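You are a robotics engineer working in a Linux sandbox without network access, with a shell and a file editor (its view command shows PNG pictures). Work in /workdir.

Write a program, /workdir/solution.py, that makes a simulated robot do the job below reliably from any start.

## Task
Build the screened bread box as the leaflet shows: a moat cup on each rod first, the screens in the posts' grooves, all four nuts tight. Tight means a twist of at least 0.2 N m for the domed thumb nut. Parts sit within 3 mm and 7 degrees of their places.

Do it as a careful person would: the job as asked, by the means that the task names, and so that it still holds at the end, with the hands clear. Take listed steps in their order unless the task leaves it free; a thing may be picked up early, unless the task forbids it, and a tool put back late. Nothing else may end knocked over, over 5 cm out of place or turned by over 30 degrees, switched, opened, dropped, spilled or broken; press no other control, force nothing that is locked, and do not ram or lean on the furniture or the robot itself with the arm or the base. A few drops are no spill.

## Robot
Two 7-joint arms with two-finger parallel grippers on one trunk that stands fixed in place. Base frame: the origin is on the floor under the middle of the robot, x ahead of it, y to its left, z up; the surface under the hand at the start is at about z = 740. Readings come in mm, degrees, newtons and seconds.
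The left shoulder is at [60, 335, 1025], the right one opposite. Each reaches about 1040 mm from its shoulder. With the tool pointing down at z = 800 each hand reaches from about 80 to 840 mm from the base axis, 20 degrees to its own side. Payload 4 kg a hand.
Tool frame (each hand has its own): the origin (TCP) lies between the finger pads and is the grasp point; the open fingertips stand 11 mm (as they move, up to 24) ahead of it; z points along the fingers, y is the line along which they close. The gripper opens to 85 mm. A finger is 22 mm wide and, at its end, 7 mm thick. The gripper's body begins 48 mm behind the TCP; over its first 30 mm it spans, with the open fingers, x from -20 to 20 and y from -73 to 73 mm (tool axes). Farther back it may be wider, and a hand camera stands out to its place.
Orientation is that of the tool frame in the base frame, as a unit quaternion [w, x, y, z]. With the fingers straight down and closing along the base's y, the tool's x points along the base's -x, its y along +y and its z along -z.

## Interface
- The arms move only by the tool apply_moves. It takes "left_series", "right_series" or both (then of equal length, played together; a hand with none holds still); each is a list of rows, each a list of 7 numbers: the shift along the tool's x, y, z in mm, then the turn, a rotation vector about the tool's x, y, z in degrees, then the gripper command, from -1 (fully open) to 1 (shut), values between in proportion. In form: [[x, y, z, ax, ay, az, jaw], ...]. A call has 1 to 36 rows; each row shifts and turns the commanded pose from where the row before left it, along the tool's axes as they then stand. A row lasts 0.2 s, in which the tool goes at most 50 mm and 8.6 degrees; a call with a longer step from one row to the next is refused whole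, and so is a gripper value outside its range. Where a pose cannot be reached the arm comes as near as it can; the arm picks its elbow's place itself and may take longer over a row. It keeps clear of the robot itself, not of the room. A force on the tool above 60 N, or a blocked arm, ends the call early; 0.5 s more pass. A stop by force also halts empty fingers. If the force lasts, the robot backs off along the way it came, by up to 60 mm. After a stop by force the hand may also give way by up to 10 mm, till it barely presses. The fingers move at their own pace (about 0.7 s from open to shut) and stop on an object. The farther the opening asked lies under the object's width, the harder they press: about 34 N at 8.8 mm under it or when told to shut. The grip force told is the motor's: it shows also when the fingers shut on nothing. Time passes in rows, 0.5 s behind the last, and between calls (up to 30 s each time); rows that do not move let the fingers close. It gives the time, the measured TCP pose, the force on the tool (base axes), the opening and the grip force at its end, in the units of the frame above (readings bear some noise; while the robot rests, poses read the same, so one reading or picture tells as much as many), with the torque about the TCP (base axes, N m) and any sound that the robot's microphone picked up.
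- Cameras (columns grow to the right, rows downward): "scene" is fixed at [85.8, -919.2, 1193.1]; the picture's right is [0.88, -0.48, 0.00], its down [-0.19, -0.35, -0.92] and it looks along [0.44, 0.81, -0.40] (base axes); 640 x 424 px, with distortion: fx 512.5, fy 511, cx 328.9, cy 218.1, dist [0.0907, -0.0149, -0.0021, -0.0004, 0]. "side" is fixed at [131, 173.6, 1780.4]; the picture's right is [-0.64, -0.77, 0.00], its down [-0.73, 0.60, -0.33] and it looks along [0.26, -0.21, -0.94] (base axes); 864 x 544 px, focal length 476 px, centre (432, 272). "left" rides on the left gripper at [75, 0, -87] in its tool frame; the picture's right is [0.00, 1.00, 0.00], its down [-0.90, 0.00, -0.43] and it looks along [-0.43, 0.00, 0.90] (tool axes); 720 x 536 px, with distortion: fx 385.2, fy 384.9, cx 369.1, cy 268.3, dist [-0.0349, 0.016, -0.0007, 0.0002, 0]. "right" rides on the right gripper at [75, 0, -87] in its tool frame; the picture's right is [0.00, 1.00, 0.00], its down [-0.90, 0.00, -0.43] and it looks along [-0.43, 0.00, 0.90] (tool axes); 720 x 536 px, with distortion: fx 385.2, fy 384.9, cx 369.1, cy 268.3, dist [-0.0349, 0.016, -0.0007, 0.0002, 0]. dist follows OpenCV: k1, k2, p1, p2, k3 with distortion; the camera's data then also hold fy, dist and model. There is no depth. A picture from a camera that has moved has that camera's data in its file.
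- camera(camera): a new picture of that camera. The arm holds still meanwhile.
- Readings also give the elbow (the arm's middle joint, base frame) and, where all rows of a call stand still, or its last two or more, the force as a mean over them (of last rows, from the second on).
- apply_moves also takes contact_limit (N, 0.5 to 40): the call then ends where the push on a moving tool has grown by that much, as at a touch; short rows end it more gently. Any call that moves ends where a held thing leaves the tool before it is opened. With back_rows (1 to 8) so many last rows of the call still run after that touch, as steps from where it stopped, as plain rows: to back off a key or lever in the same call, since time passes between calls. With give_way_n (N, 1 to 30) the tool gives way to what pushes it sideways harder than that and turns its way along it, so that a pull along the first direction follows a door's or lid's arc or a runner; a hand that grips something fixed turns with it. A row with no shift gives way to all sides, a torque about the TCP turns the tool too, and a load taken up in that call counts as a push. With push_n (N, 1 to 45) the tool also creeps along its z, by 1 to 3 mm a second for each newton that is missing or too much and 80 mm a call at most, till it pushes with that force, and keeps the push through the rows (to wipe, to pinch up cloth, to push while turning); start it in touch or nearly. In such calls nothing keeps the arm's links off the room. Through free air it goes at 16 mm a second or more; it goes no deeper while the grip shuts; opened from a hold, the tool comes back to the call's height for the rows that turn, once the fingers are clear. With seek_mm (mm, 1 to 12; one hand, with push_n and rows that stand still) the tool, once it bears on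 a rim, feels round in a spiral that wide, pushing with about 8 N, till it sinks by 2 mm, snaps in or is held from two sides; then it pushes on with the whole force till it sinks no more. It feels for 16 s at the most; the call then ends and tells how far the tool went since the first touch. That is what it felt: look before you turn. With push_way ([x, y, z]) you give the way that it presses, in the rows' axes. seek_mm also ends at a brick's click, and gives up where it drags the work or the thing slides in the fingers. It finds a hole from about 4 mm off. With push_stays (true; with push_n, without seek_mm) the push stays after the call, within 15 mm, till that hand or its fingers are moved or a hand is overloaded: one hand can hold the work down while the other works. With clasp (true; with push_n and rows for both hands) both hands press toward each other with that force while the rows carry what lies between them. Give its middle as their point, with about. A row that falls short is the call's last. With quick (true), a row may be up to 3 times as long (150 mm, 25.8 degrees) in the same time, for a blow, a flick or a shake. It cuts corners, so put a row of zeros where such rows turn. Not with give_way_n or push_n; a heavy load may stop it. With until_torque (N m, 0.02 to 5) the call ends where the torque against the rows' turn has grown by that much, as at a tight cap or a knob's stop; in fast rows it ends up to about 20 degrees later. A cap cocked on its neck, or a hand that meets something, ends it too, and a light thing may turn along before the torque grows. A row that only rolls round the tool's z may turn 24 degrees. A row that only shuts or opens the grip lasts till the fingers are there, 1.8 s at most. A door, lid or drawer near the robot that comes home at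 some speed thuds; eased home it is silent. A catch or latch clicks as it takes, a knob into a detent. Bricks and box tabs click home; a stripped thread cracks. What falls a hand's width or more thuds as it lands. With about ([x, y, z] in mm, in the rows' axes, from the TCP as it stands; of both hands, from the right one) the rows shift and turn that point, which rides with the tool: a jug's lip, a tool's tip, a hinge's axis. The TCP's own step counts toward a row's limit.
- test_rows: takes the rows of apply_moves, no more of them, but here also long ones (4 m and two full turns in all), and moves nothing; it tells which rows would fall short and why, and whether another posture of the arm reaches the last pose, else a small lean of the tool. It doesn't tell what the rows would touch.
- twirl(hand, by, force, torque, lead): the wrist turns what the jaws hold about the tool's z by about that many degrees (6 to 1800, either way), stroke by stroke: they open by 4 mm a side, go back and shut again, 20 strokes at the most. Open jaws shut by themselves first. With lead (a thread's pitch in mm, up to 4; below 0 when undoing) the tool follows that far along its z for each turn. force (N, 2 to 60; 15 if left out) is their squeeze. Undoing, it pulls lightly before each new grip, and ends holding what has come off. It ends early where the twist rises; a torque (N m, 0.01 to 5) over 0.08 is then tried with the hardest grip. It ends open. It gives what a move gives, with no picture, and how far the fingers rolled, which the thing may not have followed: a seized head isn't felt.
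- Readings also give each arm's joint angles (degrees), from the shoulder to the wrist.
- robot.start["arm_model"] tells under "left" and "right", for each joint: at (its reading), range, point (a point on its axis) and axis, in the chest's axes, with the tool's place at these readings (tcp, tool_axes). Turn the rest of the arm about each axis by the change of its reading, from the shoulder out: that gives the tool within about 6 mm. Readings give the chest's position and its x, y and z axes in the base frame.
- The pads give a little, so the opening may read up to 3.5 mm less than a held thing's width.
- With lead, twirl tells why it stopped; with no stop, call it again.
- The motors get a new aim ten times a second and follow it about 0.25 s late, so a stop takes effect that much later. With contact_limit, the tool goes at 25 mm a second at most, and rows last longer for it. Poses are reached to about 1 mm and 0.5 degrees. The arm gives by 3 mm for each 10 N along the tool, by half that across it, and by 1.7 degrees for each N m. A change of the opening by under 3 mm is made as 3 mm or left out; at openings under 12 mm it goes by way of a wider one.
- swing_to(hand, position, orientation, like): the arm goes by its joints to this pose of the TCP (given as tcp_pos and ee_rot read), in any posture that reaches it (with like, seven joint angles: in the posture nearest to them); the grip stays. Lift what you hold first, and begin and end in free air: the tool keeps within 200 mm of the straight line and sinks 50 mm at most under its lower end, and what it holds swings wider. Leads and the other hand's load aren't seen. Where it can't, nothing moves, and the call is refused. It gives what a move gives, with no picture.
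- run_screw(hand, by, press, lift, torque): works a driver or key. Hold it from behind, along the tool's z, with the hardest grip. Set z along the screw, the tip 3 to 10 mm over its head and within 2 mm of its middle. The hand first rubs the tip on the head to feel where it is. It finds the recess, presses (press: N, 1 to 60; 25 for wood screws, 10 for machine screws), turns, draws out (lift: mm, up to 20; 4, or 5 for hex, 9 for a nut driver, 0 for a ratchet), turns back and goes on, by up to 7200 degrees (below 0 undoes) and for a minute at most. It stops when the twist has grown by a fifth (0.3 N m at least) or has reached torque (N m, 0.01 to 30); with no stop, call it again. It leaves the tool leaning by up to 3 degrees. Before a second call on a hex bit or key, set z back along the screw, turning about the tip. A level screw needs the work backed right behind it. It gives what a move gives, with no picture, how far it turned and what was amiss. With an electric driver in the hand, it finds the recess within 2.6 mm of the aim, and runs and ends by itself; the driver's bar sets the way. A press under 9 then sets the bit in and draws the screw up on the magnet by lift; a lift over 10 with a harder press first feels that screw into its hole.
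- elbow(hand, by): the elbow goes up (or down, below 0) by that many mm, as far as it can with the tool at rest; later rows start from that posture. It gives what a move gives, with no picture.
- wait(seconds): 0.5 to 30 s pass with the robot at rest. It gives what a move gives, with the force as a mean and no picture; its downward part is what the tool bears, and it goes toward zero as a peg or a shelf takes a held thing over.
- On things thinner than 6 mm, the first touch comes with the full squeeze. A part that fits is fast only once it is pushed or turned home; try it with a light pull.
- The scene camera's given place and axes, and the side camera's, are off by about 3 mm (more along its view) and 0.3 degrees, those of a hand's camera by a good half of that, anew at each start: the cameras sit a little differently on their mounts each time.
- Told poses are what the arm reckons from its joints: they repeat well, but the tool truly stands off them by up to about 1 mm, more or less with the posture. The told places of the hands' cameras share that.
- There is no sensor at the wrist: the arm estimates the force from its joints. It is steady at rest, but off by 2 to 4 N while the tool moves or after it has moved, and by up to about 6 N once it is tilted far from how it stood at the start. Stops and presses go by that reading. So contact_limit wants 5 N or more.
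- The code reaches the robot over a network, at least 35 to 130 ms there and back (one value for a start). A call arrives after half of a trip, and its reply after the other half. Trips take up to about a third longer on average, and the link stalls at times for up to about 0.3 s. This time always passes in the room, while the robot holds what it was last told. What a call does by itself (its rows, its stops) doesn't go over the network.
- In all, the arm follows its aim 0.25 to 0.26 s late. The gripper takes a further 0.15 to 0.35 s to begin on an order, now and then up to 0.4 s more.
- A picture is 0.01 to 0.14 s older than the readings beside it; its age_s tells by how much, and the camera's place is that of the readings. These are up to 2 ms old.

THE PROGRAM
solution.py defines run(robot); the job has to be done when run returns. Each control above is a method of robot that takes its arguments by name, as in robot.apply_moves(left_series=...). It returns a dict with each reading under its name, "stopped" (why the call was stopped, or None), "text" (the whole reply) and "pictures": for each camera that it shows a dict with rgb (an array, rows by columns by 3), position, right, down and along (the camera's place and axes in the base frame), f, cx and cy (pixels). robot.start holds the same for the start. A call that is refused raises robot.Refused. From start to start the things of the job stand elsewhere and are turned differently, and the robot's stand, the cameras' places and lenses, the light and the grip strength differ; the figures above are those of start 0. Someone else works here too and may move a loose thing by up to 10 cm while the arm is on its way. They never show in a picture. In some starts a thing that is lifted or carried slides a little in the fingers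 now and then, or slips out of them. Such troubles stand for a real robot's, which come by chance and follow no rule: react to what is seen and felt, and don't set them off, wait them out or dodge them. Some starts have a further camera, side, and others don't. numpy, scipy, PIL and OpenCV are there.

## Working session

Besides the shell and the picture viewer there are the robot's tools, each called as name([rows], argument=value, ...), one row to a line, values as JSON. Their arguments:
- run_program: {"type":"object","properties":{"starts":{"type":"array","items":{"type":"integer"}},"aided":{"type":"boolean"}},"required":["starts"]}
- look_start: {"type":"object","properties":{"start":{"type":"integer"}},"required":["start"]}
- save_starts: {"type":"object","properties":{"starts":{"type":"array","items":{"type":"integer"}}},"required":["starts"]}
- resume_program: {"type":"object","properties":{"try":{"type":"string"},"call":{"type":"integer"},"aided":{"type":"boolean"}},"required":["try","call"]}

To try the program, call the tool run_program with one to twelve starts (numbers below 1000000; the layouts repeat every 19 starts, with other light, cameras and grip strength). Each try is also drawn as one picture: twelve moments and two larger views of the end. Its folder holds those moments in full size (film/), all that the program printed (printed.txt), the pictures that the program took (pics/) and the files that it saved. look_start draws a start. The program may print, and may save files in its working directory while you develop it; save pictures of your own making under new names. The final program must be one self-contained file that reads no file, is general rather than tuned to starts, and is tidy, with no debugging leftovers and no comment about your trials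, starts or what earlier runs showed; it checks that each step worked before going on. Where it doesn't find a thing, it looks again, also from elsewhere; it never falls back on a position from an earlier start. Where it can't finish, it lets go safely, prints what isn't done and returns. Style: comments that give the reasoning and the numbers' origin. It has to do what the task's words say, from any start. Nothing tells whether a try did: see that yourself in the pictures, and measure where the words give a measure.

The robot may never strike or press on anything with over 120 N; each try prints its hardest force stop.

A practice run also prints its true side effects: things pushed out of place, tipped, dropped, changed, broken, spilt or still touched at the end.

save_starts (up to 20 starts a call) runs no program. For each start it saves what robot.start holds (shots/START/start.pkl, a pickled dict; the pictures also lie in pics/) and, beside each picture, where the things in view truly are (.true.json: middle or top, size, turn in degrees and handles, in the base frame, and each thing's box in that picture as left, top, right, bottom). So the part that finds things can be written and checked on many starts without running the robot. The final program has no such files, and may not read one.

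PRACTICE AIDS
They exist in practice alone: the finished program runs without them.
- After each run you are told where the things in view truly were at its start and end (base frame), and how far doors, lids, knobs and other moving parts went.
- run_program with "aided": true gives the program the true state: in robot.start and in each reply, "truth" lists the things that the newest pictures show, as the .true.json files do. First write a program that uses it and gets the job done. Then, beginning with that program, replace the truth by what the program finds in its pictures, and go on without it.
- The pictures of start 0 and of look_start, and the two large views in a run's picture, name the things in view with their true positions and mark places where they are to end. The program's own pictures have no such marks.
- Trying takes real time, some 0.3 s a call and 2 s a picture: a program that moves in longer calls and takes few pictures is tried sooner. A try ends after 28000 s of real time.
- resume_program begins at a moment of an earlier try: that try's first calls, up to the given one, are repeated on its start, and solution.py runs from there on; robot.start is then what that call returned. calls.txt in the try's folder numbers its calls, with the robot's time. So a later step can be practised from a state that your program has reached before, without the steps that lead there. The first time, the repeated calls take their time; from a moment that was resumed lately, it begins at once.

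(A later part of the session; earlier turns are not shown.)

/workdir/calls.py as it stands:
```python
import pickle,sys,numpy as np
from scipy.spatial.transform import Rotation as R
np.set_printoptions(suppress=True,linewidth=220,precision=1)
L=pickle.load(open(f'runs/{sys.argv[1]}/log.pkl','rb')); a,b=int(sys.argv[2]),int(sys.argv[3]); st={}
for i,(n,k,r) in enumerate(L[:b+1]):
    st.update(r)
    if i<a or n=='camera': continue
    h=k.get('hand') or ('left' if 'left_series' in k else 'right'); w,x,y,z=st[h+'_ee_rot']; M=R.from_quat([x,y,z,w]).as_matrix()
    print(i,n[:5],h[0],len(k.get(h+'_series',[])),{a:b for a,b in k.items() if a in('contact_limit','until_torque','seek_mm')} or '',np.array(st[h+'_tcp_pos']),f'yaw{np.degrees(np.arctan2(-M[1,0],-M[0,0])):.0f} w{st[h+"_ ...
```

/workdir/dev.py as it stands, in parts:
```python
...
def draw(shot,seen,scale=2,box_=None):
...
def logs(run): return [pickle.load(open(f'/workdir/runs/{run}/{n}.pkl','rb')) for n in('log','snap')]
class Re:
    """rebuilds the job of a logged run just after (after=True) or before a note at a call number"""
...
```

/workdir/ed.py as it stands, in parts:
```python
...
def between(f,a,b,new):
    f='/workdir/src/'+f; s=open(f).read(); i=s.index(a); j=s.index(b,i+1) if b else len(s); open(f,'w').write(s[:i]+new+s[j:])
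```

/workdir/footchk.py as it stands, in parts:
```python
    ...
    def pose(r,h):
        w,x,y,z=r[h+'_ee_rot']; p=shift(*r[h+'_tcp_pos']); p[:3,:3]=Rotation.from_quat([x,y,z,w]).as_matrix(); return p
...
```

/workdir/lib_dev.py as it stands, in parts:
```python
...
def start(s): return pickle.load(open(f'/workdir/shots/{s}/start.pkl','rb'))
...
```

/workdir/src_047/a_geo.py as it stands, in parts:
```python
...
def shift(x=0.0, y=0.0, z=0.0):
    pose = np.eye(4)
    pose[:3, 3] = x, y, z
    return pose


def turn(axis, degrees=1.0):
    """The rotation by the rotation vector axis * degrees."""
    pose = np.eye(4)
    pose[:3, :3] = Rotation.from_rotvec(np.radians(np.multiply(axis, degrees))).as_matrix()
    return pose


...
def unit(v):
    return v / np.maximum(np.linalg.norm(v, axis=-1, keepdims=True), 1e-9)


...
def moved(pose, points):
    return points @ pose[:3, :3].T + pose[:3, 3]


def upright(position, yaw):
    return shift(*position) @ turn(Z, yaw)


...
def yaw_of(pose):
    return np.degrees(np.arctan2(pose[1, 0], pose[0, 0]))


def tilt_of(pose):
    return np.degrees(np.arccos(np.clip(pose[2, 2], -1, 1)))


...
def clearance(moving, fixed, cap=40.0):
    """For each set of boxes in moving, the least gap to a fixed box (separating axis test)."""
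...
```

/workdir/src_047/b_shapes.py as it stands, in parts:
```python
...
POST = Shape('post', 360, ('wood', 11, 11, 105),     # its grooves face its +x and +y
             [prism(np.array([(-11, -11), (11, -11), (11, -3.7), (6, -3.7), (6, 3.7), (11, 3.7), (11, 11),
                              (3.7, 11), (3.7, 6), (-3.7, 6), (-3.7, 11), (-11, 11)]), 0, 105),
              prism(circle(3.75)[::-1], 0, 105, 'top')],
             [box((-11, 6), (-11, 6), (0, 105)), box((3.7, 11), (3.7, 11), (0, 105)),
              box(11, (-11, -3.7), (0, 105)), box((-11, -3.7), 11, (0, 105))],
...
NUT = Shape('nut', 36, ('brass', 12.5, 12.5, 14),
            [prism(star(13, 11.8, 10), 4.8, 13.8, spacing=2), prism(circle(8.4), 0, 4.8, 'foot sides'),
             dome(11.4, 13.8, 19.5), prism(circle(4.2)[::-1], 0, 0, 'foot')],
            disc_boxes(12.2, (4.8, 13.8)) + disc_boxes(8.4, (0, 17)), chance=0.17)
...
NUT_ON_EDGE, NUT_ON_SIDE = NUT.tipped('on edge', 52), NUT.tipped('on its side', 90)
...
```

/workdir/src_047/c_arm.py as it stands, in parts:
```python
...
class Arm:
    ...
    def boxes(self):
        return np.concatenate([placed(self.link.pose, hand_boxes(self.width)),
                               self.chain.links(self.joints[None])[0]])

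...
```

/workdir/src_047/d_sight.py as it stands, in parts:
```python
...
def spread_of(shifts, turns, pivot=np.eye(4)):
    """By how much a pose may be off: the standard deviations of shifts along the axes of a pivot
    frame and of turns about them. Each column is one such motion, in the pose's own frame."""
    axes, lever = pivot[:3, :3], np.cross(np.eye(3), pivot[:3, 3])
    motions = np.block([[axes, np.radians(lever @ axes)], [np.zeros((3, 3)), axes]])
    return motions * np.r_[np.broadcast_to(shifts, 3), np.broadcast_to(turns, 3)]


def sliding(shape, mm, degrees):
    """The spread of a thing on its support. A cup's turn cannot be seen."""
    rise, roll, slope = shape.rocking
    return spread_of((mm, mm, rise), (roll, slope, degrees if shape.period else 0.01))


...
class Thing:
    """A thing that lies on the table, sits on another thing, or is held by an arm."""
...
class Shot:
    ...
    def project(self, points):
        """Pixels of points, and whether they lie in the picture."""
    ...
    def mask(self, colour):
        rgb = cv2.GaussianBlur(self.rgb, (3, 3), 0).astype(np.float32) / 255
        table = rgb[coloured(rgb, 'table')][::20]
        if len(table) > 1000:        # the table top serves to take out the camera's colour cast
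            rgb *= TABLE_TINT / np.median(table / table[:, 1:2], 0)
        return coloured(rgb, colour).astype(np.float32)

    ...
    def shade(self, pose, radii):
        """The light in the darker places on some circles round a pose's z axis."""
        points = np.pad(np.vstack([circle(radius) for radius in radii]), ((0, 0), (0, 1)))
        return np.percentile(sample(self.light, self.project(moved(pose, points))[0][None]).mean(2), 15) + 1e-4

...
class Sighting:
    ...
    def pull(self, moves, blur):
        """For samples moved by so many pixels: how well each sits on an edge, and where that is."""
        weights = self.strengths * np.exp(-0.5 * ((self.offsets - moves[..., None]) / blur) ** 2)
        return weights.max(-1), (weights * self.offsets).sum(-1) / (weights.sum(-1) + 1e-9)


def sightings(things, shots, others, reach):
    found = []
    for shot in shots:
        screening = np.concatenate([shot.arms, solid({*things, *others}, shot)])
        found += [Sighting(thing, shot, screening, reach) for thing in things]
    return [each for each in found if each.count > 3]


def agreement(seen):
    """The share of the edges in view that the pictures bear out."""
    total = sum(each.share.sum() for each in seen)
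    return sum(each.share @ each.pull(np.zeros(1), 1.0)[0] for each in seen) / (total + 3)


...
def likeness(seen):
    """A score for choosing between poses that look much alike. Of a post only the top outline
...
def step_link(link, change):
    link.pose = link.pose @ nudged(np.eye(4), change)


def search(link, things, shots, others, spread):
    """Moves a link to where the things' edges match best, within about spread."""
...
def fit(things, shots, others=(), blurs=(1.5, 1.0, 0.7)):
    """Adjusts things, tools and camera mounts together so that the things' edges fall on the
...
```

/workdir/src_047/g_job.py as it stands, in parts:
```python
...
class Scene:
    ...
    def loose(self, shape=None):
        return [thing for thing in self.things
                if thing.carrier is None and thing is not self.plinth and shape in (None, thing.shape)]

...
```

```bash
cd /workdir; python calls.py 047_start84 396 402 | cut -c1-150;  python calls.py 047_start84 433 449 | cut -c1-150; grep -h 'what=fallen post\|trouble' runs/028_start[359]/notes.txt | cut -c1-170; grep -c truth runs/028_start3/calls.txt; head -c 600 truths.txt
```

```text
397 apply r 1 {'contact_limit': 10} [ 586.9 -370.1  891.7] yaw-96 w35.6 [ 2. -1. -2.]  
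398 apply r 8 {'contact_limit': 10} [ 587.1 -370.   827.8] yaw-96 w35.6 [ 2. -2.  0.]  
399 apply r 1  [ 587.8 -370.8  827.7] yaw-96 w22.0 [1. 0. 0.]  
400 apply r 4  [ 587.5 -370.8  873.5] yaw-96 w22.0 [ 2. -1. -3.]  
401 apply r 7  [ 587.3 -371.3 1040.4] yaw-96 w0.0 [ 2. -1. -1.] stopped in row 7 (right hand): the held thing left the tool; heard: thud
402 apply r 1  [ 587.3 -371.1 1040.3] yaw-96 w12.0 [ 2. -1. -1.]  
433 swing r 0  [ 691.4 -347.   976.1] yaw-116 w12.0 [ 1. -2. -0.]  
434 apply r 4  [ 692.3 -347.6  818.2] yaw-116 w32.0 [ 1. -0.  1.]  
436 apply r 1 {'contact_limit': 10} [ 692.7 -347.9  817.7] yaw-118 w32.0 [ 2. -1.  1.]  
437 apply r 7 {'contact_limit': 10} [ 692.2 -346.8  762.7] yaw-118 w32.0 [ 1. -2.  0.]  
438 apply r 1  [ 692.1 -346.8  762.8] yaw-118 w22.0 [ 1. -2.  1.]  
439 apply r 4  [ 692.2 -347.5  808.4] yaw-118 w22.0 [ 2. -1.  0.]  
440 apply r 7  [ 691.9 -346.4  976.7] yaw-118 w22.0 [ 2. -2.  0.]  
442 apply r 22  [ 359.3   51.5 1009.6] yaw0 w22.0 [ 3. -0. -2.]  
444 apply r 7  [359.   51.4 883.8] yaw0 w22.0 [ 1.  0. -1.]  
445 apply r 15 {'contact_limit': 6} [359.6  51.4 849. ] yaw0 w22.0 [ 2. -0.  3.]  
446 apply r 1  [359.5  51.2 847.7] yaw0 w32.0 [ 1.  1. -1.]  
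447 apply r 8 {'contact_limit': 12} [359.1  50.4 904.1] yaw0 w32.0 [ 2.  1. -1.]  
449 apply r 2  [358.4  50.4 975.6] yaw0 w32.0 [ 1.  0. -1.]  
 150 p44 t379 c176 way what=fallen post arm=left at=[ 353. -233.  740.] seat=None to=[462. 103. 792.] worth=-22
 151 p44 t384 c167 way what=fallen post arm=right at=[ 356. -281.  740.] seat=None to=[291. 155. 792.] worth=-50
  75 p26 t194 c108 trouble what=there is no way for a fallen post to its seat
  76 p26 t228 c110 trouble what=there is no way for a fallen post to its seat
  76 p26 t228 c112 trouble what=there is no way for a fallen post to its seat
 151 p44 t376 c174 way what=fallen post arm=right at=[ 459. -454.  740.] seat=None to=[391.  65. 792.] worth=-24
 168 p48 t436 c179 way what=fallen post arm=right at=[ 408. -230.  739.] seat=None to=[ 411. -165.  792.] worth=-29
 182 p50 t465 c180 trouble what=the right hand did not arrive: stopped in row 19 (right hand): the held thing left the tool; the com
 186 p50 t474 c184 way what=fallen post arm=left at=[ 437. -291.  739.] seat=None to=[ 313. -144.  792.] worth=-19
 203 p54 t511 c185 trouble what=the post is not where it was
0
--- 0 ['scene', 'right', 'left', 'side'] [518.6, 163.0, 983.9] [464.2, -283.2, 1050.8] [0.1, 0.1, 1024.8] [  85.8 -919.2 1193.1]
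    bread box plinth [510.0, -40.0, 831.0] [236.0, 196.0, 181.0] -90.0 
    domed thumb nut [348.0, -10.0, 750.0] [26.0, 25.0, 20.0] -51.0 
    green roof board [501.0, -295.0, 769.0] [211.0, 171.0, 14.0] -81.0 
    grooved post [315.0, -335.0, 792.0] [22.0, 22.0, 105.0] 7.0 
    grooved post [354.0, -276.0, 792.0] [22.0, 22.0, 105.0] 65.0 
    grooved post [371.0, -141.0, 792.0] [22.0, 22.0, 105.0] -62.0 
    grooved post [504.0, -446.0, 792.0] [22.0, 22.0, 105.0] -
```

```bash
cd /workdir; sed -n 60,100p dev.py; cat tipmock.py; cat mkres.py
```

```text
@functools.lru_cache(2)
def logs(run): return [pickle.load(open(f'/workdir/runs/{run}/{n}.pkl','rb')) for n in('log','snap')]
class Re:
    """rebuilds the job of a logged run just after (after=True) or before a note at a call number"""
    def __init__(s,run,call,after=True,tag=None):
        d=f'/workdir/runs/{run}'; L,S=logs(run); s.L=L
        k=[i for i,x in enumerate(S) if x['call']==call and tag in(None,x['tag'])][0]; now=S[k]; sn=now if after else S[k-1]
        fk=Fake(); fk.start=dict(L[0][2]); job=s.job=Job(fk); st=job.arms[0].state; arms={a.name:a for a in job.arms}
        for a,m in zip(job.arms,sn['mounts']): a.mount=Link(m,MOUNT_SPREAD/6)
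        job.fixtures=sn['fixtures'] if isinstance(sn['fixtures'],dict) else {'all':sn['fixtures']}; job.things=[]
        for j,(n,p,c) in enumerate(sn['things']):
            t=Thing(SH[n],p,sliding(SH[n],2,2)); job.things.append(t)
            if n=='plinth': job.plinth=t
            elif c=='plinth': t.carrier=job.plinth; t.link=Link(inv(job.plinth.pose)@p,spread_of(.7,1))
            if now['things'][j][2] in arms:
                c=now['things'][j][2]; t.carrier=arms[c]; src=sn if sn['things'][j][2]==c else now
                lp=inv(src['tools'][c=='right'])@src['things'][j][1]; t.link=Link(lp,spread_of((3,.7,3),(1.5,3,1.5),inv(lp)))
                if 'expected' in now: t.link.expected=now['expected'][j]
        s.part=job.things[now['part']] if now['part'] is not None else None
        for t in job.things:
            if t.carrier is job.plinth and t is not s.part:
                step=[x for x in LEAFLET if x.shape is t.shape][0]
                c=[(n,seat@sp) for n,seat in enumerate(step.seats) for sp in t.shape.spins]; n,p=c[nearest([p for _,p in c],t.link.pose)]
                if np.linalg.norm((p-t.link.pose)[:2,3])<4 and abs((p-t.link.pose)[2,3])<4+4*(step is NUTS):
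                    t.seat=t.link.pose if step is NUTS else p; job.seated[step][n]=t
        files={c:[f for f in sorted(glob.glob(f'{d}/pics/*_{c}.png'),key=lambda f:int(f.split('/')[-1].split('_')[0])) if '/000_' not in f] for c in arms}
        pics=[]; n=len(now['cams'])
        for i,(nm,kw,r) in enumerate(L[:call+1]):
            if nm=='camera': pics.append((kw['camera'],r,files[kw['camera']].pop(0)))
            elif i and 'refused' not in r: st.update(r)
        for a in job.arms:
            a.aim=a.pose; a.link=Link(a.pose,TOOL_SPREAD)
            if any(t.carrier is a for t in job.things): a.opening=SHUT; a.grasped=a.width
        s.shots=[]; s.truth=[]; s.pics=pics[-n:]; s.fk=fk
        for j,(c,r,f) in enumerate(s.pics):
            if n>3:
                keep=dict(st); i=[i for i,x in enumerate(L) if x[2] is r][0]
                for nm,kw,x in L[1:i]:
                    if nm!='camera' and 'refused' not in x: st.update(x)
                for a in job.arms: a.link=Link(a.pose,TOOL_SPREAD)
            s.shots.append(s.look(c,j)); s.truth+=r.get('truth',[])
from mock import *
def go(n,shape,seed):
    r=Mock(n); job=Job(r); r.job=job; r.thick=0; out=[]; t0=time.process_time(); rng=np.random.default_rng(seed)
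    dev.note=lambda tag,*a,**k: tag=='way' and out.append(f"{k['what']}:{k['arm'][0]}{k.get('worth')}")
    job.check_loose=lambda *a:True; job.measure=lambda *a,**k:True
    for a in job.arms: a.look=lambda:None
    take=job.take
    def take_(leg,*a): r.thick=leg.grip.width; r.part=leg.origin.part; return take(leg,*a)
    job.take=take_
    job.draw_in(); job.free_hands(); load_world(job,n); step=CUPS if shape.whole is CUP else NUTS
    for s in LEAFLET[:LEAFLET.index(step)+1]:
        for k,p in enumerate(list(rng.permutation(job.loose(s.shape)))[:len(s.seats)-(s is step)]):
            p.carrier=job.plinth; p.link=Link(s.seats[k],np.eye(6)); job.seated[s][k]=p; p.seat=p.link.pose
    p=job.loose(step.shape)[0]; p.shape=shape; at=p.pose[:3,3]
    for _ in range(50):
        p.link=Link(upright(at+[*rng.uniform(-30,30,2),0],rng.uniform(0,360)),np.eye(6))
        if clearance(p.boxes()[None],job.obstacles(p)[1:])[0]>0: break
    try:
        for _ in range(6):
            if len(job.seated[step])<4: job.fit_part(step)
    except Trouble as t: out.append(f'!!{t} {p.pose[:2,3].round()}')
    print(n,len(job.seated[step]),f'cpu={time.process_time()-t0:.0f}',*out,*dict.fromkeys(r.warn),flush=True)
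for n in map(int,sys.argv[1:]):
    for shape in NUT_ON_EDGE,NUT_ON_SIDE,NUT_ON_HEAD: go(n,shape,n*7+len(shape.name))
"""mkres.py run:call ...: writes exp/state.py, which lets the dev build go on from those moments (and stop after the step)"""
from dev import *
DS=[]
for a in sys.argv[1:]:
    run,call=a.split(':'); call=int(call); L,S=logs(run); st={}
    for n,k,r in L[:call+1]:
        if 'refused' not in r: st.update(r)
    st={k:v for k,v in st.items() if k not in('pictures','text','truth')}
    sn=[s for s in S if s['call']<=call][-1]
    DS.append(dict(st=st,things=[(n,p.tolist(),c) for n,p,c in sn['things']],fixtures={k:np.array(v).tolist() for k,v in sn['fixtures'].items()},mounts=[m.tolist() for m in sn['mounts']]))
open('exp/state.py','w').write('\n_DS='+repr(json.loads(json.dumps(DS)))+'''
_init=Job.__init__
class _Done(Exception): pass
def _resume(job,robot):
    _D=min(_DS,key=lambda d:sum(np.linalg.norm(np.subtract(d['st'][k],robot.start[k])) for k in('left_tcp_pos','right_tcp_pos') if k in robot.start)+abs(d['st']['clock']-robot.start['clock'])/20)
    robot.start={**_D['st'],**robot.start}; robot.log[0]=('start',{},robot._slim(robot.start)); _init(job,robot)
    SH={s.name:s for s in [PLINTH,FALLEN_POST]+NUT.kin+CUP.kin+[x.shape for x in LEAFLET]}
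    job.fixtures={k:np.array(v) for k,v in _D['fixtures'].items()}
    for a,m in zip(job.arms,_D['mounts']): a.mount=Link(np.array(m),MOUNT_SPREAD/6)
    for n,p,c in _D['things']:
        t=Thing(SH[n],np.array(p),sliding(SH[n],2,2))
        if c in('left','right'): continue
        job.things.append(t)
        if n=='plinth': job.plinth=t
        elif c=='plinth':
            t.carrier=job.plinth; t.link=Link(inv(job.plinth.pose)@np.array(p),spread_of(2,2))
            job.confirm([x for x in LEAFLET if x.shape is t.shape][0],t)
    if len(job.seated[SHORT_SCREENS])==2 and any(t.shape is ROOF for t in job.built()): job.squared=list(job.seated[POSTS].values())
    del _NOTES[:]; job.begun=True
    step=[s for s in LEAFLET if len(job.seated[s])<len(s.seats)][0]; fit_part=job.fit_part; survey=job.survey; count=itertools.count()
    def fit_(s):
        fit_part(s)
        if len(job.seated[step])==len(step.seats): job.free_hands(); raise _Done('step done')
    def survey_():
        if next(count)>6: raise _Done('too many surveys')
        return survey()
    job.fit_part,job.survey=fit_,survey_
Job.__init__=_resume
''')
```

```bash
cd /workdir; cat > nuttilt.py <<'E'
from dev import *
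R=[Re('047_start83',c) for c in (725,795,868,873,905)]
shots=[r.shots[0] for r in R]; job=R[0].job
for r in R:
    fit([t for t in r.job.things if t is not r.part],r.shots)
others=[t for t in job.things if t is not R[0].part]
res=[]
for tilt in (90,105,120,135,150):
    for yaw in range(0,360,30):
        p=shift(442,146,752)@turn(Z,yaw)@turn(Y,tilt)@shift(z=-10)
        t=Thing(NUT,p,spread_of(2,8,shift(z=10)))
        search(t.link,[t],shots,others,t.link.spread)
        s=sightings([t],shots,others,3); res.append((agreement(s),t.pose))
res.sort(key=lambda e:-e[0])
for a,p in res[:4]:
    t=Thing(NUT,p,spread_of(2,8,shift(z=10))); s=fit([t],shots,others); p=t.pose
    pts=moved(p,NUT.edges[:,0])
    print(round(agreement(s),2),'tilt',tilt_of(p).round(),'axis',p[:3,2],'mid',moved(p,10*Z),'low',pts[:,2].min().round(1),'gap to plinth',clearance(t.boxes()[None],job.plinth.boxes()))
print(job.plinth.pose[:3,3],yaw_of(job.plinth.pose))
E
python nuttilt.py
```

```text
0.32 tilt 89.0 axis [ 0.66 -0.75  0.01] mid [441.2  144.85 753.97] low 740.9 gap to plinth [2.07]
0.32 tilt 89.0 axis [ 0.67 -0.75  0.01] mid [441.28 144.86 753.89] low 740.8 gap to plinth [1.99]
0.28 tilt 88.0 axis [-0.68  0.73  0.03] mid [440.32 146.01 753.73] low 740.6 gap to plinth [1.25]
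0.28 tilt 89.0 axis [-0.67  0.74  0.02] mid [440.54 145.89 753.53] low 740.4 gap to plinth [1.04]
[569.76  53.56 739.86] 178.82119839732852
```

```bash
cd /workdir; cat > nutdbg.py <<'E'
from dev import *
ims=[]
for c in (725,795,799,873,905):
    r=Re('047_start83',c,after=False); p=r.part if r.part in r.job.things else None
    shots=r.shots; others=r.job.things
    nut=[t for t in others if t.shape.whole is NUT and t.carrier is None][0]; start=nut.pose.copy(); out=[]
    print(c,nut.shape.name,start[:3,3],yaw_of(start).round())
    for shape in NUT.kin:
        rk=[]
        for ch in shape.lookalikes:
            nut.shape,nut.link.pose=shape,start@ch
            search(nut.link,[nut],shots,others,sliding(shape,2,12)); s=sightings([nut],shots,others,3)
            rk.append((round(likeness(s),1),round(agreement(s),2),sum(e.count for e in s),round(yaw_of(nut.pose)),nut.pose[:3,3].round(1).tolist()))
        print('   ',shape.name,sorted(rk)[::-1][:2])
    nut.shape=NUT_ON_SIDE; nut.link.pose=upright((441.2,144.9,740),-48.6)
    search(nut.link,[nut],shots,others,sliding(NUT_ON_SIDE,1,4)); s=sightings([nut],shots,others,3)
    print('    true',round(likeness(s),1),round(agreement(s),2),nut.pose[:3,3],yaw_of(nut.pose).round())
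    u,v=shots[0].project(nut.pose[:3,3]+13*Z)[0]
    ims.append(cv2.resize(draw(shots[0],s,4,(u-45,v-45,u+45,v+45)),(360,360)))
cv2.imwrite('v1.png',np.hstack(ims[:4]))
E
python nutdbg.py
```

```text
725 nut [442.24 145.5  740.87] -12.0
    nut [(np.float64(-8.5), np.float64(0.19), 92, -11, [443.2, 144.9, 741.0])]
    nut on edge [(np.float64(-4.1), np.float64(0.18), 40, 169, [441.5, 145.9, 740.9]), (np.float64(-9.3), np.float64(0.19), 107, -80, [443.1, 142.9, 740.8])]
    nut on its side [(np.float64(-6.2), np.float64(0.23), 122, -48, [441.5, 144.2, 740.8]), (np.float64(-8.6), np.float64(0.21), 122, -56, [441.1, 145.8, 740.9])]
    nut upside down [(np.float64(-23.4), np.float64(0.16), 128, -7, [443.5, 145.1, 741.1])]
    true -6.6 0.23 [442.44 145.7  740.52] -50.0
795 nut [442.16 145.39 740.94] 8.0
    nut [(np.float64(-12.6), np.float64(0.15), 94, 10, [441.5, 146.8, 741.0])]
    nut on edge [(np.float64(-6.4), np.float64(0.22), 104, -82, [440.1, 146.1, 740.7]), (np.float64(-7.7), np.float64(0.1), 40, -174, [441.4, 144.8, 740.9])]
    nut on its side [(np.float64(-10.3), np.float64(0.18), 96, -162, [438.2, 147.1, 740.8]), (np.float64(-12.0), np.float64(0.16), 95, -84, [441.0, 144.4, 740.8])]
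    nut upside down [(np.float64(-16.7), np.float64(0.14), 117, 8, [441.3, 146.9, 740.9])]
    true -15.4 0.15 [441.98 144.86 740.28] -49.0
799 nut on edge [441.33 146.37 739.99] -83.0
    nut [(np.float64(-17.0), np.float64(0.11), 101, -87, [441.2, 148.9, 740.3])]
    nut on edge [(np.float64(-6.4), np.float64(0.13), 40, -174, [441.2, 146.4, 739.8]), (np.float64(-6.6), np.float64(0.22), 105, -85, [440.9, 146.1, 740.4])]
    nut on its side [(np.float64(-13.4), np.float64(0.17), 130, -47, [442.5, 145.6, 740.0]), (np.float64(-13.5), np.float64(0.13), 93, -169, [439.4, 146.9, 739.9])]
    nut upside down [(np.float64(-26.0), np.float64(0.13), 123, -81, [443.5, 146.8, 739.5])]
    true -13.8 0.16 [442.31 144.92 740.65] -48.0
873 nut on its side [441.74 147.12 740.5 ] 122.0
    nut [(np.float64(-7.4), np.float64(0.11), 40, 135, [443.2, 146.7, 740.6])]
    nut on edge [(np.float64(-15.0), np.float64(0.13), 99, 180, [440.8, 147.1, 740.4]), (np.float64(-15.6), np.float64(0.12), 97, -53, [442.0, 146.9, 740.4])]
    nut on its side [(np.float64(-4.0), np.float64(0.24), 91, -49, [442.7, 146.1, 740.8]), (np.float64(-7.1), np.float64(0.2), 91, 130, [441.8, 147.7, 740.8])]
    nut upside down [(np.float64(-27.0), np.float64(0.08), 84, 120, [444.2, 147.7, 740.7])]
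    true -2.5 0.26 [441.53 145.25 740.37] -49.0
905 nut [441.96 145.79 740.83] -2.0
    nut [(np.float64(-14.0), np.float64(0.15), 103, -6, [443.8, 145.5, 740.8])]
    nut on edge [(np.float64(-1.7), np.float64(0.27), 104, -91, [440.3, 144.8, 741.3]), (np.float64(-5.2), np.float64(0.16), 40, 170, [441.9, 145.6, 740.7])]
    nut on its side [(np.float64(-11.4), np.float64(0.19), 129, -45, [442.1, 144.3, 740.8]), (np.float64(-11.8), np.float64(0.15), 93, 177, [440.2, 144.8, 740.8])]
    nut upside down [(np.float64(-22.2), np.float64(0.16), 119, -6, [443.2, 145.8, 740.9])]
    true -9.0 0.21 [442.46 144.95 740.13] -49.0
```

View /workdir/v1.png

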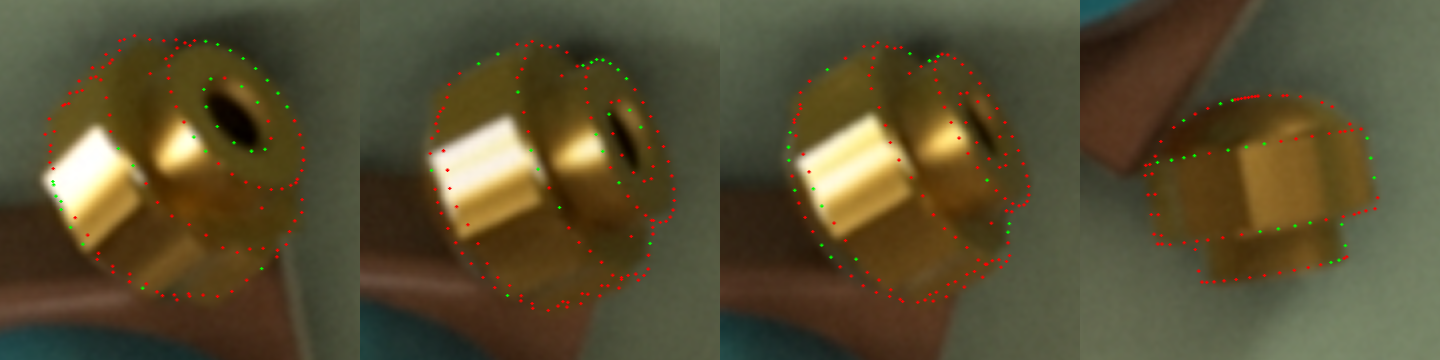

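```bash
cd /workdir; cat lie.py; cat closeset.py; cat > nutdbg2.py <<'E'
from dev import *
for c in (725,795,799,873,905):
    r=Re('047_start83',c,after=False); shots=r.shots; others=r.job.things
    nut=[t for t in others if t.shape.whole is NUT and t.carrier is None][0]
    nut.shape=NUT_ON_SIDE; nut.link.pose=upright((441.2,144.9,740),-48.6)
    search(nut.link,[nut],shots,others,sliding(NUT_ON_SIDE,1,4)); s=sightings([nut],shots,others,3)[0]
    print(c,'ppm',s.pixels_per_mm.round(1),[round(float(s.share@s.pull(np.zeros(1),b)[0]/s.share.sum()),2) for b in (1,1.5,2,10)],np.percentile(s.strengths.max(1),[25,50,75]))
E
python nutdbg2.py
```

```text
from dev import *
D=pickle.load(open('closeset.pkl','rb'))
class A: pass
def shot_of(o):
    s=Shot.__new__(Shot); p=o['pic']; s.focal=np.array([p['f'],p['fy']]); s.centre=np.array([p['cx'],p['cy']]); s.distortion=p['dist']
    s.tools={}; s.links=[Link(o['tool'],TOOL_SPREAD),Link(o['mount'],MOUNT_SPREAD/6)]; s.arms=o['arms']; s.rgb=cv2.imread(o['file'])[:,:,::-1].copy()
    s.light=cv2.GaussianBlur((s.rgb.astype(np.float32)/255)**2.2,(0,0),0.6); return s
if __name__=='__main__':
  kind=sys.argv[1]; res=[]
  for o in D:
    if o['name']!=kind: continue
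    s=shot_of(o); others=[Thing(SH[n],p,np.eye(6)) for n,p in o['others']]; whole=SH[kind]
    level=min((740,756,770,776,796,909,915),key=lambda z:abs(z-o['pose'][2,3]))
    start=upright((*o['pose'][:2,3],level),yaw_of(o['pose'])); row=[]
    for shape in whole.kin:
        best=[]
        for ch in shape.lookalikes:
            t=Thing(shape,start@ch,np.eye(6)); search(t.link,[t],[s],others,sliding(shape,2,12))
            seen=sightings([t],[s],others,3); n=sum(e.share.sum() for e in seen); best.append((agreement(seen),n,t.pose))
        row.append(best)
    res.append((o['run'],o['call'],row))
  pickle.dump(res,open(f'lie_{kind}.pkl','wb'))
from dev import *
out=[]
for d in sorted(glob.glob('runs/029_*')+glob.glob('runs/03[03]_*')):
    run=d[5:]
    try: L,S=logs(run)
    except Exception: continue
    for s in S:
        if s['tag']=='close' and s['part'] is not None and s['things'][s['part']][0] in('nut','cup'):
            r=Re(run,s['call'],tag='close'); sh=r.shots[0]; sh.links[0].pose=s['cams'][0]@inv(sh.links[1].pose)
            c,rep,f=r.pics[0]
            out.append(dict(run=run,call=s['call'],name=r.part.shape.name,pose=r.part.pose,file=f,pic=rep['pictures'][c],tool=sh.links[0].pose,mount=sh.links[1].pose,arms=sh.arms,
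                others=[(t.shape.name,t.pose) for t in r.job.things if t is not r.part]))
pickle.dump(out,open('closeset.pkl','wb')); print(len(out),sum(o['name']=='nut' for o in out))
725 ppm 2.8 [0.24, 0.28, 0.31, 0.36] [0.01 0.24 0.6 ]
795 ppm 2.8 [0.15, 0.2, 0.23, 0.29] [0.   0.16 0.5 ]
799 ppm 2.7 [0.17, 0.22, 0.24, 0.3] [0.   0.19 0.51]
873 ppm 2.4 [0.27, 0.3, 0.31, 0.34] [0.06 0.27 0.54]
905 ppm 2.7 [0.22, 0.25, 0.28, 0.33] [0.   0.25 0.57]
```

```bash
cd /workdir; sed -n 100,125p dev.py; grep -h 'close .*' runs/04[37]_*/notes.txt | head -0; grep -l 'what=nut [ou]' runs/*/notes.txt | tr '\n' ' '; cat > nutdbg3.py <<'E'
from dev import *
def overlap(thing,shot):
    px=shot.project(moved(thing.pose,thing.shape.edges[:,0]))[0]
    out=cv2.fillConvexPoly(np.zeros(shot.rgb.shape[:2],np.uint8),cv2.convexHull(np.round(px).astype(np.int32)),1)
    near=cv2.dilate(out,np.ones((15,15),np.uint8))
    m=shot.mask('brass')*near
    pts=cv2.findNonZero(cv2.morphologyEx(m.astype(np.uint8),cv2.MORPH_OPEN,np.ones((3,3),np.uint8)))
    if pts is None: return 0
    b=cv2.fillConvexPoly(np.zeros_like(out),cv2.convexHull(pts),1)
    return round((b&out).sum()/(b|out).sum(),2)
if __name__=='__main__':
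  for c in (722,756,791,830):
    r=Re('047_start83',c,tag='survey'); shots=r.shots; others=r.job.things
    nut=[t for t in others if t.shape.whole is NUT and t.carrier is None][0]; start=nut.pose.copy(); row=[]
    for shape in NUT.kin:
        rk=[]
        for ch in shape.lookalikes:
            nut.shape,nut.link.pose=shape,start@ch
            search(nut.link,[nut],shots,others,sliding(shape,2,12)); s=sightings([nut],shots,others,3)
            rk.append((round(float(likeness(s)),1),round(float(agreement(s)),2),round(yaw_of(nut.pose))))
        row.append((shape.name,sorted(rk)[::-1][:2]))
    print(c,len(s),row)
  for c in (725,795,799,873,905):
    r=Re('047_start83',c,after=False); shots=r.shots; others=r.job.things
    nut=[t for t in others if t.shape.whole is NUT and t.carrier is None][0]; start=nut.pose.copy(); row=[]
    for shape in NUT.kin:
        rk=[]
        for ch in shape.lookalikes:
            nut.shape,nut.link.pose=shape,start@ch
            search(nut.link,[nut],shots,others,sliding(shape,2,12)); s=sightings([nut],shots,others,3)
            rk.append((float(overlap(nut,shots[0])),round(float(agreement(s)),2),round(yaw_of(nut.pose))))
        row.append((shape.name[4:],sorted(rk)[::-1][:2]))
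    print(c,row)
E
python nutdbg3.py
```

```text
            s.shots.append(s.look(c,j)); s.truth+=r.get('truth',[])
            if n>3: st.update(keep); s.shots[-1].links[0].pose=now['cams'][j]@inv(arms[c].mount.pose)
        s.eyes=[arms[c] for c,_,_ in s.pics]
        if after and n<=3:
            for a,p in zip(job.arms,sn['tools']): a.link.pose=p
    def look(s,name,j=None):
        c,r,f=[p for p in s.pics if p[0]==name][0] if j is None else s.pics[j]
        p=dict(r['pictures'][c]); p['rgb']=cv2.imread(f)[:,:,::-1].copy(); s.fk.reply={'pictures':{c:p}}
        sh=Arm.look([a for a in s.job.arms if a.name==c][0]); sh.file=f; return sh
    def live(s):
        for a in s.job.arms: a.look=(lambda n:lambda:s.last.append(s.look(n)) or s.last[-1])(a.name)
        s.last=[]
    def show(s,out='v1.png',scale=1.3,shots=None,raw=False):
        shots=shots or s.shots; seen=sightings(s.job.things,shots,[],3)
        im=np.hstack([draw(x,[] if raw else seen,scale) for x in shots]); cv2.imwrite(out,im); return seen
runs/043_start71/notes.txt runs/047_start83/notes.txt runs/047_start86/notes.txt 722 6 [('nut', [(4.5, 0.32, -14)]), ('nut on edge', [(6.0, 0.32, -22), (5.8, 0.32, 139)]), ('nut on its side', [(9.8, 0.33, -47), (-1.8, 0.29, 131)]), ('nut upside down', [(-44.2, 0.29, -14)])]
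756 7 [('nut', [(17.4, 0.37, -11)]), ('nut on edge', [(15.2, 0.35, -21), (10.6, 0.33, 138)]), ('nut on its side', [(24.7, 0.38, -48), (12.3, 0.34, 131)]), ('nut upside down', [(-44.5, 0.33, -11)])]
791 7 [('nut', [(-7.7, 0.26, 11)]), ('nut on edge', [(4.1, 0.31, -54), (3.6, 0.31, -139)]), ('nut on its side', [(12.0, 0.34, -48), (4.3, 0.31, -43)]), ('nut upside down', [(-70.0, 0.26, 10)])]
830 6 [('nut', [(6.3, 0.33, -14)]), ('nut on edge', [(2.7, 0.31, -17), (2.2, 0.31, 136)]), ('nut on its side', [(9.5, 0.33, -48), (0.3, 0.3, 133)]), ('nut upside down', [(-42.0, 0.3, -13)])]
725 [('', [(0.86, 0.19, -11)]), ('on edge', [(0.93, 0.14, 130), (0.91, 0.18, 108)]), ('on its side', [(0.92, 0.17, 162), (0.91, 0.23, -48)]), ('upside down', [(0.89, 0.16, -7)])]
795 [('', [(0.72, 0.15, 10)]), ('on edge', [(0.9, 0.1, -174), (0.87, 0.11, 156)]), ('on its side', [(0.89, 0.15, -49), (0.88, 0.14, 130)]), ('upside down', [(0.73, 0.14, 8)])]
799 [('', [(0.67, 0.11, -87)]), ('on edge', [(0.89, 0.13, -174), (0.88, 0.22, -85)]), ('on its side', [(0.92, 0.12, 164), (0.89, 0.17, -47)]), ('upside down', [(0.87, 0.13, -81)])]
873 [('', [(0.84, 0.11, 135)]), ('on edge', [(0.85, 0.12, -87), (0.85, 0.11, 121)]), ('on its side', [(0.92, 0.2, 130), (0.92, 0.19, -48)]), ('upside down', [(0.78, 0.08, 120)])]
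905 [('', [(0.84, 0.15, -6)]), ('on edge', [(0.89, 0.16, 170), (0.89, 0.15, 118)]), ('on its side', [(0.89, 0.18, -52), (0.89, 0.15, 177)]), ('upside down', [(0.87, 0.16, -6)])]
```

```bash
cd /workdir; cat ed.py; cat > e1.py <<'E'
from ed import *
between('src/d_sight.py','def likeness(seen):','def step_link(','''def likeness(seen):
    """A score for choosing between poses that look much alike. Of a post only the top outline
    counts, which shows its grooves far better than the sides do. A nut has much the same outline
    from both ends, but its hole shows, less than half as bright as the collar round it."""
    score = 0.0
    for each in seen:
        shape, match = each.thing.shape, each.pull(np.zeros(1), 1.0)[0]
        score += each.share @ (shape.edges[each.index, 4, 1] * (match - 0.4) if shape is POST else match - 0.3)
        foot = each.thing.pose @ shape.stance
        if shape.whole is NUT and foot[:3, 2] @ unit(foot[:3, 3] - each.shot.pose[:3, 3]) > 0.3:
            hole, collar = (each.shot.shade(foot, radii) for radii in ((1, 2, 2.7), (5.5, 7)))
            score += 30 * max(0.75 - hole / collar, -0.3)
    return score


''')
E
python e1.py; grep -n 'def likeness' -A16 src/d_sight.py | tail -5; cat > kinchk.py <<'E'
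from dev import *
def rank(nut,shots,others):
    start=nut.pose.copy(); keep=nut.shape; rk=[]
    for shape in nut.shape.kin:
        for ch in shape.lookalikes:
            nut.shape,nut.link.pose=shape,start@ch
            search(nut.link,[nut],shots,others,sliding(shape,2,12)); s=sightings([nut],shots,others,3)
            rk.append((round(float(likeness(s)),1),shape.name[4:],round(yaw_of(nut.pose)),round(float(agreement(s)),2)))
    nut.shape,nut.link.pose=keep,start
    return sorted(rk)[::-1]
if sys.argv[1]=='83':
  for c in (722,756,791,830,725,795,799,868,873,905,976):
    r=Re('047_start83',c,after=c in(722,756,791,830)); 
    nut=[t for t in r.job.things if t.shape.whole is NUT and t.carrier is None][0]
    print(c,rank(nut,r.shots,r.job.things)[:3])
else:
  tag=sys.argv[1]
  for n in map(int,sys.argv[2:]):
    run=f'047_start{n}'; L,S=logs(run); out=[]
    for s in [s for s in S if s['tag']==tag][:2 if tag=='survey' else 99]:
        if tag=='close' and (s['part'] is None or s['things'][s['part']][0][:3]!='nut'): continue
        r=Re(run,s['call'],tag=tag)
        for t in [r.part] if tag=='close' else [t for t in r.job.loose() if t.shape.whole is NUT]:
            rk=rank(t,r.shots,r.job.things); me=[x for x in rk if x[1]==t.shape.name[4:]][0]; ot=[x for x in rk if x[1]!=t.shape.name[4:]][0]
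            out.append(f"{t.shape.name[4:]}{me[0]:.0f}/{ot[0]:.0f}"+(f"!{s['call']}{ot[1]}" if ot[0]>me[0]+3 else ''))
    print(n,*out,flush=True)
E
(python kinchk.py 83; python kinchk.py close 76 77 78 79 80 81 82 84 85 86 87) > o1.txt 2>&1 & timeout 500 python kinchk.py survey 76 77 78 79 80 81 82 83 84 85 86 87 > o2.txt 2>&1; wait; cat o1.txt o2.txt
```

```text
def sub(f,a,b,n=1):
    f='/workdir/src/'+f if '.py' in f and '/' not in f else f
    s=open(f).read(); assert s.count(a)==n,(f,a,s.count(a)); open(f,'w').write(s.replace(a,b))
def between(f,a,b,new):
    f='/workdir/src/'+f; s=open(f).read(); i=s.index(a); j=s.index(b,i+1) if b else len(s); open(f,'w').write(s[:i]+new+s[j:])
252-
253-
254-def step_link(link, change):
255-    link.pose = link.pose @ nudged(np.eye(4), change)
256-
722 [(9.8, 'on its side', -47, 0.33), (6.0, 'on edge', -22, 0.32), (5.8, 'on edge', 139, 0.32)]
756 [(24.7, 'on its side', -48, 0.38), (17.4, '', -11, 0.37), (15.2, 'on edge', -21, 0.35)]
791 [(12.0, 'on its side', -48, 0.34), (4.3, 'on its side', -43, 0.31), (4.1, 'on edge', -54, 0.31)]
830 [(9.5, 'on its side', -48, 0.33), (6.3, '', -14, 0.33), (2.7, 'on edge', -17, 0.31)]
725 [(-4.1, 'on edge', 169, 0.18), (-6.2, 'on its side', -48, 0.23), (-8.5, '', -11, 0.19)]
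795 [(-6.4, 'on edge', -82, 0.22), (-7.7, 'on edge', -174, 0.1), (-10.3, 'on its side', -162, 0.18)]
799 [(-6.4, 'on edge', -174, 0.13), (-6.6, 'on edge', -85, 0.22), (-11.6, 'on edge', -138, 0.15)]
868 [(9.5, 'on its side', 116, 0.41), (5.0, 'on its side', -45, 0.34), (4.4, 'on edge', -166, 0.34)]
873 [(-4.0, 'on its side', -49, 0.24), (-7.1, 'on its side', 130, 0.2), (-7.4, 'on its side', -48, 0.19)]
905 [(-1.7, 'on edge', -91, 0.27), (-5.2, 'on edge', 170, 0.16), (-9.4, 'on edge', -118, 0.19)]
976 [(11.5, 'on its side', 115, 0.43), (6.6, 'on its side', -45, 0.35), (4.1, 'on edge', 74, 0.33)]
76 -10/-18 17/8 22/6 21/4 11/8
77 12/4 15/4 8/-1 18/8
78 21/9 18/14 22/8 12/5
79 9/1 13/8 11/3 18/4
80 26/9 16/8 17/10 22/6
81 26/9 8/2 20/8 14/0
82 9/3 17/1 10/2 9/-2
84 20/4 14/6 11/7 21/4
85 8/4 27/13 21/2 10/0
86 21/3 25/11 upside down42/21 14/14 22/5 upside down52/17 on its side12/-2 on its side14/-3 on its side10/-5 on its side14/-3 on its side11/-3 on its side14/-3 on its side17/-1 on its side12/-2 on its side21/-3 on its side26/6 on edge12/4 on edge6/-2 24/4 19/11
87 11/3 17/4 8/4 -11/-10 17/0 4/3 4/-4
76 144/69 76/46 100/52 60/26 61/30 60/32 40/20 40/25
77 97/34 79/23 51/21 61/20 48/22 38/13 23/14 19/11
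78 117/44 101/49 74/25 64/27 54/18 50/27 45/15 30/10
79 115/56 113/54 107/57 81/44 89/52 59/35 76/38 30/16
80 130/68 108/47 82/37 96/46
81 88/39 84/31 76/32 49/25 65/35 57/22 47/19 26/12
82 70/26 82/19 49/11 49/12
83 94/27 58/24 61/29 67/25 56/32 54/17 57/19 29/20
84 112/44 97/54 102/58 86/47 97/53 91/52 68/36 68/33
85 99/49 106/53 77/44 62/33 73/44 61/32 53/25 38/25
86 117/59 91/55 84/49 61/34 77/37 59/28 51/24 41/23
87 52/7 62/19 45/7 32/4 38/3 41/10 35/8 28/-4
Traceback (most recent call last):
  File "/workdir/e1.py", line 2, in <module>
    between('src/d_sight.py','def likeness(seen):','def step_link(','''def likeness(seen):
    ~~~~~~~^^^^^^^^^^^^^^^^^^^^^^^^^^^^^^^^^^^^^^^^^^^^^^^^^^^^^^^^^^^^^^^^^^^^^^^^^^^^^^^
        """A score for choosing between poses that look much alike. Of a post only the top outline
        ^^^^^^^^^^^^^^^^^^^^^^^^^^^^^^^^^^^^^^^^^^^^^^^^^^^^^^^^^^^^^^^^^^^^^^^^^^^^^^^^^^^^^^^^^^
    ...<12 lines>...
    
    
    ''')
    ^^^^
  File "/workdir/ed.py", line 5, in between
    f='/workdir/src/'+f; s=open(f).read(); i=s.index(a); j=s.index(b,i+1) if b else len(s); open(f,'w').write(s[:i]+new+s[j:])
                           ~~~~^^^
FileNotFoundError: [Errno 2] No such file or directory: '/workdir/src/src/d_sight.py'
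```

```bash
cd /workdir; sed -i "s#between('src/d_sight.py'#between('d_sight.py'#" e1.py; python e1.py; (python kinchk.py 83; python kinchk.py close 76 77 78 79 80 81 82 84 85 86 87) > o1.txt 2>&1 & timeout 500 python kinchk.py survey 76 79 83 87 > o2.txt 2>&1; wait; cat o1.txt o2.txt; grep 'what=nut\|trouble' runs/047_start86/notes.txt | cut -d' ' -f1-2,5- | cut -c1-130 | tail -32
```

```text
722 [(36.1, 'on its side', -47, 0.33), (6.0, 'on edge', -22, 0.32), (5.8, 'on edge', 139, 0.32)]
756 [(38.8, 'on its side', -48, 0.38), (19.8, 'on its side', -40, 0.33), (17.4, '', -11, 0.37)]
791 [(31.8, 'on its side', -48, 0.34), (27.8, 'on its side', -43, 0.31), (4.1, 'on edge', -54, 0.31)]
830 [(29.9, 'on its side', -48, 0.33), (6.3, '', -14, 0.33), (2.7, 'on edge', -17, 0.31)]
725 [(15.8, 'on its side', -48, 0.23), (13.4, 'on its side', -56, 0.21), (-4.1, 'on edge', 169, 0.18)]
795 [(3.9, 'on its side', -49, 0.15), (-4.1, 'on its side', -33, 0.1), (-6.4, 'on edge', -82, 0.22)]
799 [(-0.8, 'on its side', -47, 0.17), (-6.4, 'on edge', -174, 0.13), (-6.6, 'on edge', -85, 0.22)]
868 [(27.4, 'on its side', -45, 0.34), (23.4, 'on its side', -69, 0.3), (9.5, 'on its side', 116, 0.41)]
873 [(-4.0, 'on its side', -49, 0.24), (-7.1, 'on its side', 130, 0.2), (-7.4, 'on its side', -48, 0.19)]
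905 [(9.7, 'on its side', -45, 0.19), (9.3, 'on its side', -52, 0.18), (-1.7, 'on edge', -91, 0.27)]
976 [(28.9, 'on its side', -45, 0.35), (24.9, 'on its side', -66, 0.32), (11.5, 'on its side', 115, 0.43)]
76 -10/-18 17/8 22/6 21/4 11/8
77 12/4 15/4 8/-1 18/8
78 21/9 18/14 22/8 12/5
79 9/1 13/8 11/3 18/4
80 26/9 16/8 17/10 22/6
81 26/9 8/2 20/8 14/0
82 9/3 17/1 10/2 9/-2
84 20/4 14/6 11/7 21/4
85 8/4 27/13 21/2 10/0
86 21/3 25/11 upside down42/21 14/14 22/5 upside down52/17 on its side12/-2 on its side14/-3 on its side10/-5 on its side14/-3 on its side11/-3 on its side14/-3 on its side17/-1 on its side12/-2 on its side21/-3 on its side26/6 on edge12/4 on edge6/-2 24/4 19/11
87 11/3 17/4 8/4 -11/-10 17/0 4/3 4/-4
76 144/69 76/46 100/52 60/26 61/30 60/32 40/20 40/25
79 115/56 113/54 107/57 81/44 89/52 59/35 76/38 30/16
83 94/27 58/24 61/29 67/25 56/32 54/17 57/19 29/20
87 52/7 62/19 45/7 32/4 38/3 41/10 35/8 28/-4
 100 c56 trouble what=the right hand did not arrive: stopped in row 4 (right hand): the held thing left the tool; the comm
 472 c204 trouble what=the right hand did not arrive: stopped in row 4 (right hand): the held thing left the tool; the comm
 635 c284 way what=nut arm=right at=[326.  82. 740.] seat=0 to=[446.  13. 909.] worth=-4
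 660 c293 way what=nut arm=right at=[331.  27. 740.] seat=3 to=[626.  18. 909.] worth=-6
 669 c293 trouble what=the right hand did not arrive: stopped in row 5 (right hand): the held thing left the tool; the comm
 700 c316 way what=nut arm=left at=[348. -82. 740.] seat=3 to=[626.  18. 909.] worth=-4
 705 c318 way what=nut arm=right at=[336. 181. 740.] seat=3 to=[625.  17. 909.] worth=-7
 731 c325 way what=nut arm=left at=[406. -62. 740.] seat=2 to=[622. 158. 909.] worth=-8
 760 c335 way what=nut upside down arm=left at=[348. -82. 740.] seat=None to=[ 373. -294.  754.] worth=-14
 770 c335 trouble what=the left hand did not arrive: stopped in row 7 (left hand): the held thing left the tool; the comman
 801 c351 way what=nut arm=right at=[401.  71. 741.] seat=1 to=[441. 152. 909.] worth=-17
 806 c354 way what=nut on its side arm=right at=[401.  72. 740.] seat=None to=[ 343. -135.  740.] worth=-20
 810 c355 way what=nut on its side arm=left at=[402.  73. 740.] seat=None to=[ 323. -115.  740.] worth=-19
 815 c358 way what=nut on its side arm=left at=[402.  72. 740.] seat=None to=[ 323. -115.  740.] worth=-20
 820 c358 trouble what=the left hand did not arrive: stopped in row 7 (left hand): the force on the tool changed by as much
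 851 c379 way what=nut arm=right at=[402.  72. 741.] seat=1 to=[441. 152. 909.] worth=-18
 856 c381 way what=nut on its side arm=right at=[401.  72. 741.] seat=None to=[ 393. -115.  740.] worth=-20
 860 c383 way what=nut on its side arm=right at=[402.  74. 740.] seat=None to=[ 333. -135.  740.] worth=-19
 864 c385 way what=nut on its side arm=right at=[402.  72. 741.] seat=None to=[ 393. -115.  740.] worth=-20
 882 c389 way what=nut on its side arm=left at=[ 395. -115.  741.] seat=None to=[ 323. -247.  750.] worth=-18
 900 c395 way what=nut on edge arm=left at=[ 324. -230.  740.] seat=None to=[323.   3. 743.] worth=-9
 904 c399 way what=nut on edge arm=left at=[ 325. -231.  740.] seat=None to=[ 409. -170.  743.] worth=-15
 908 c400 way what=nut arm=left at=[ 324. -231.  740.] seat=1 to=[441. 153. 909.] worth=-12
```

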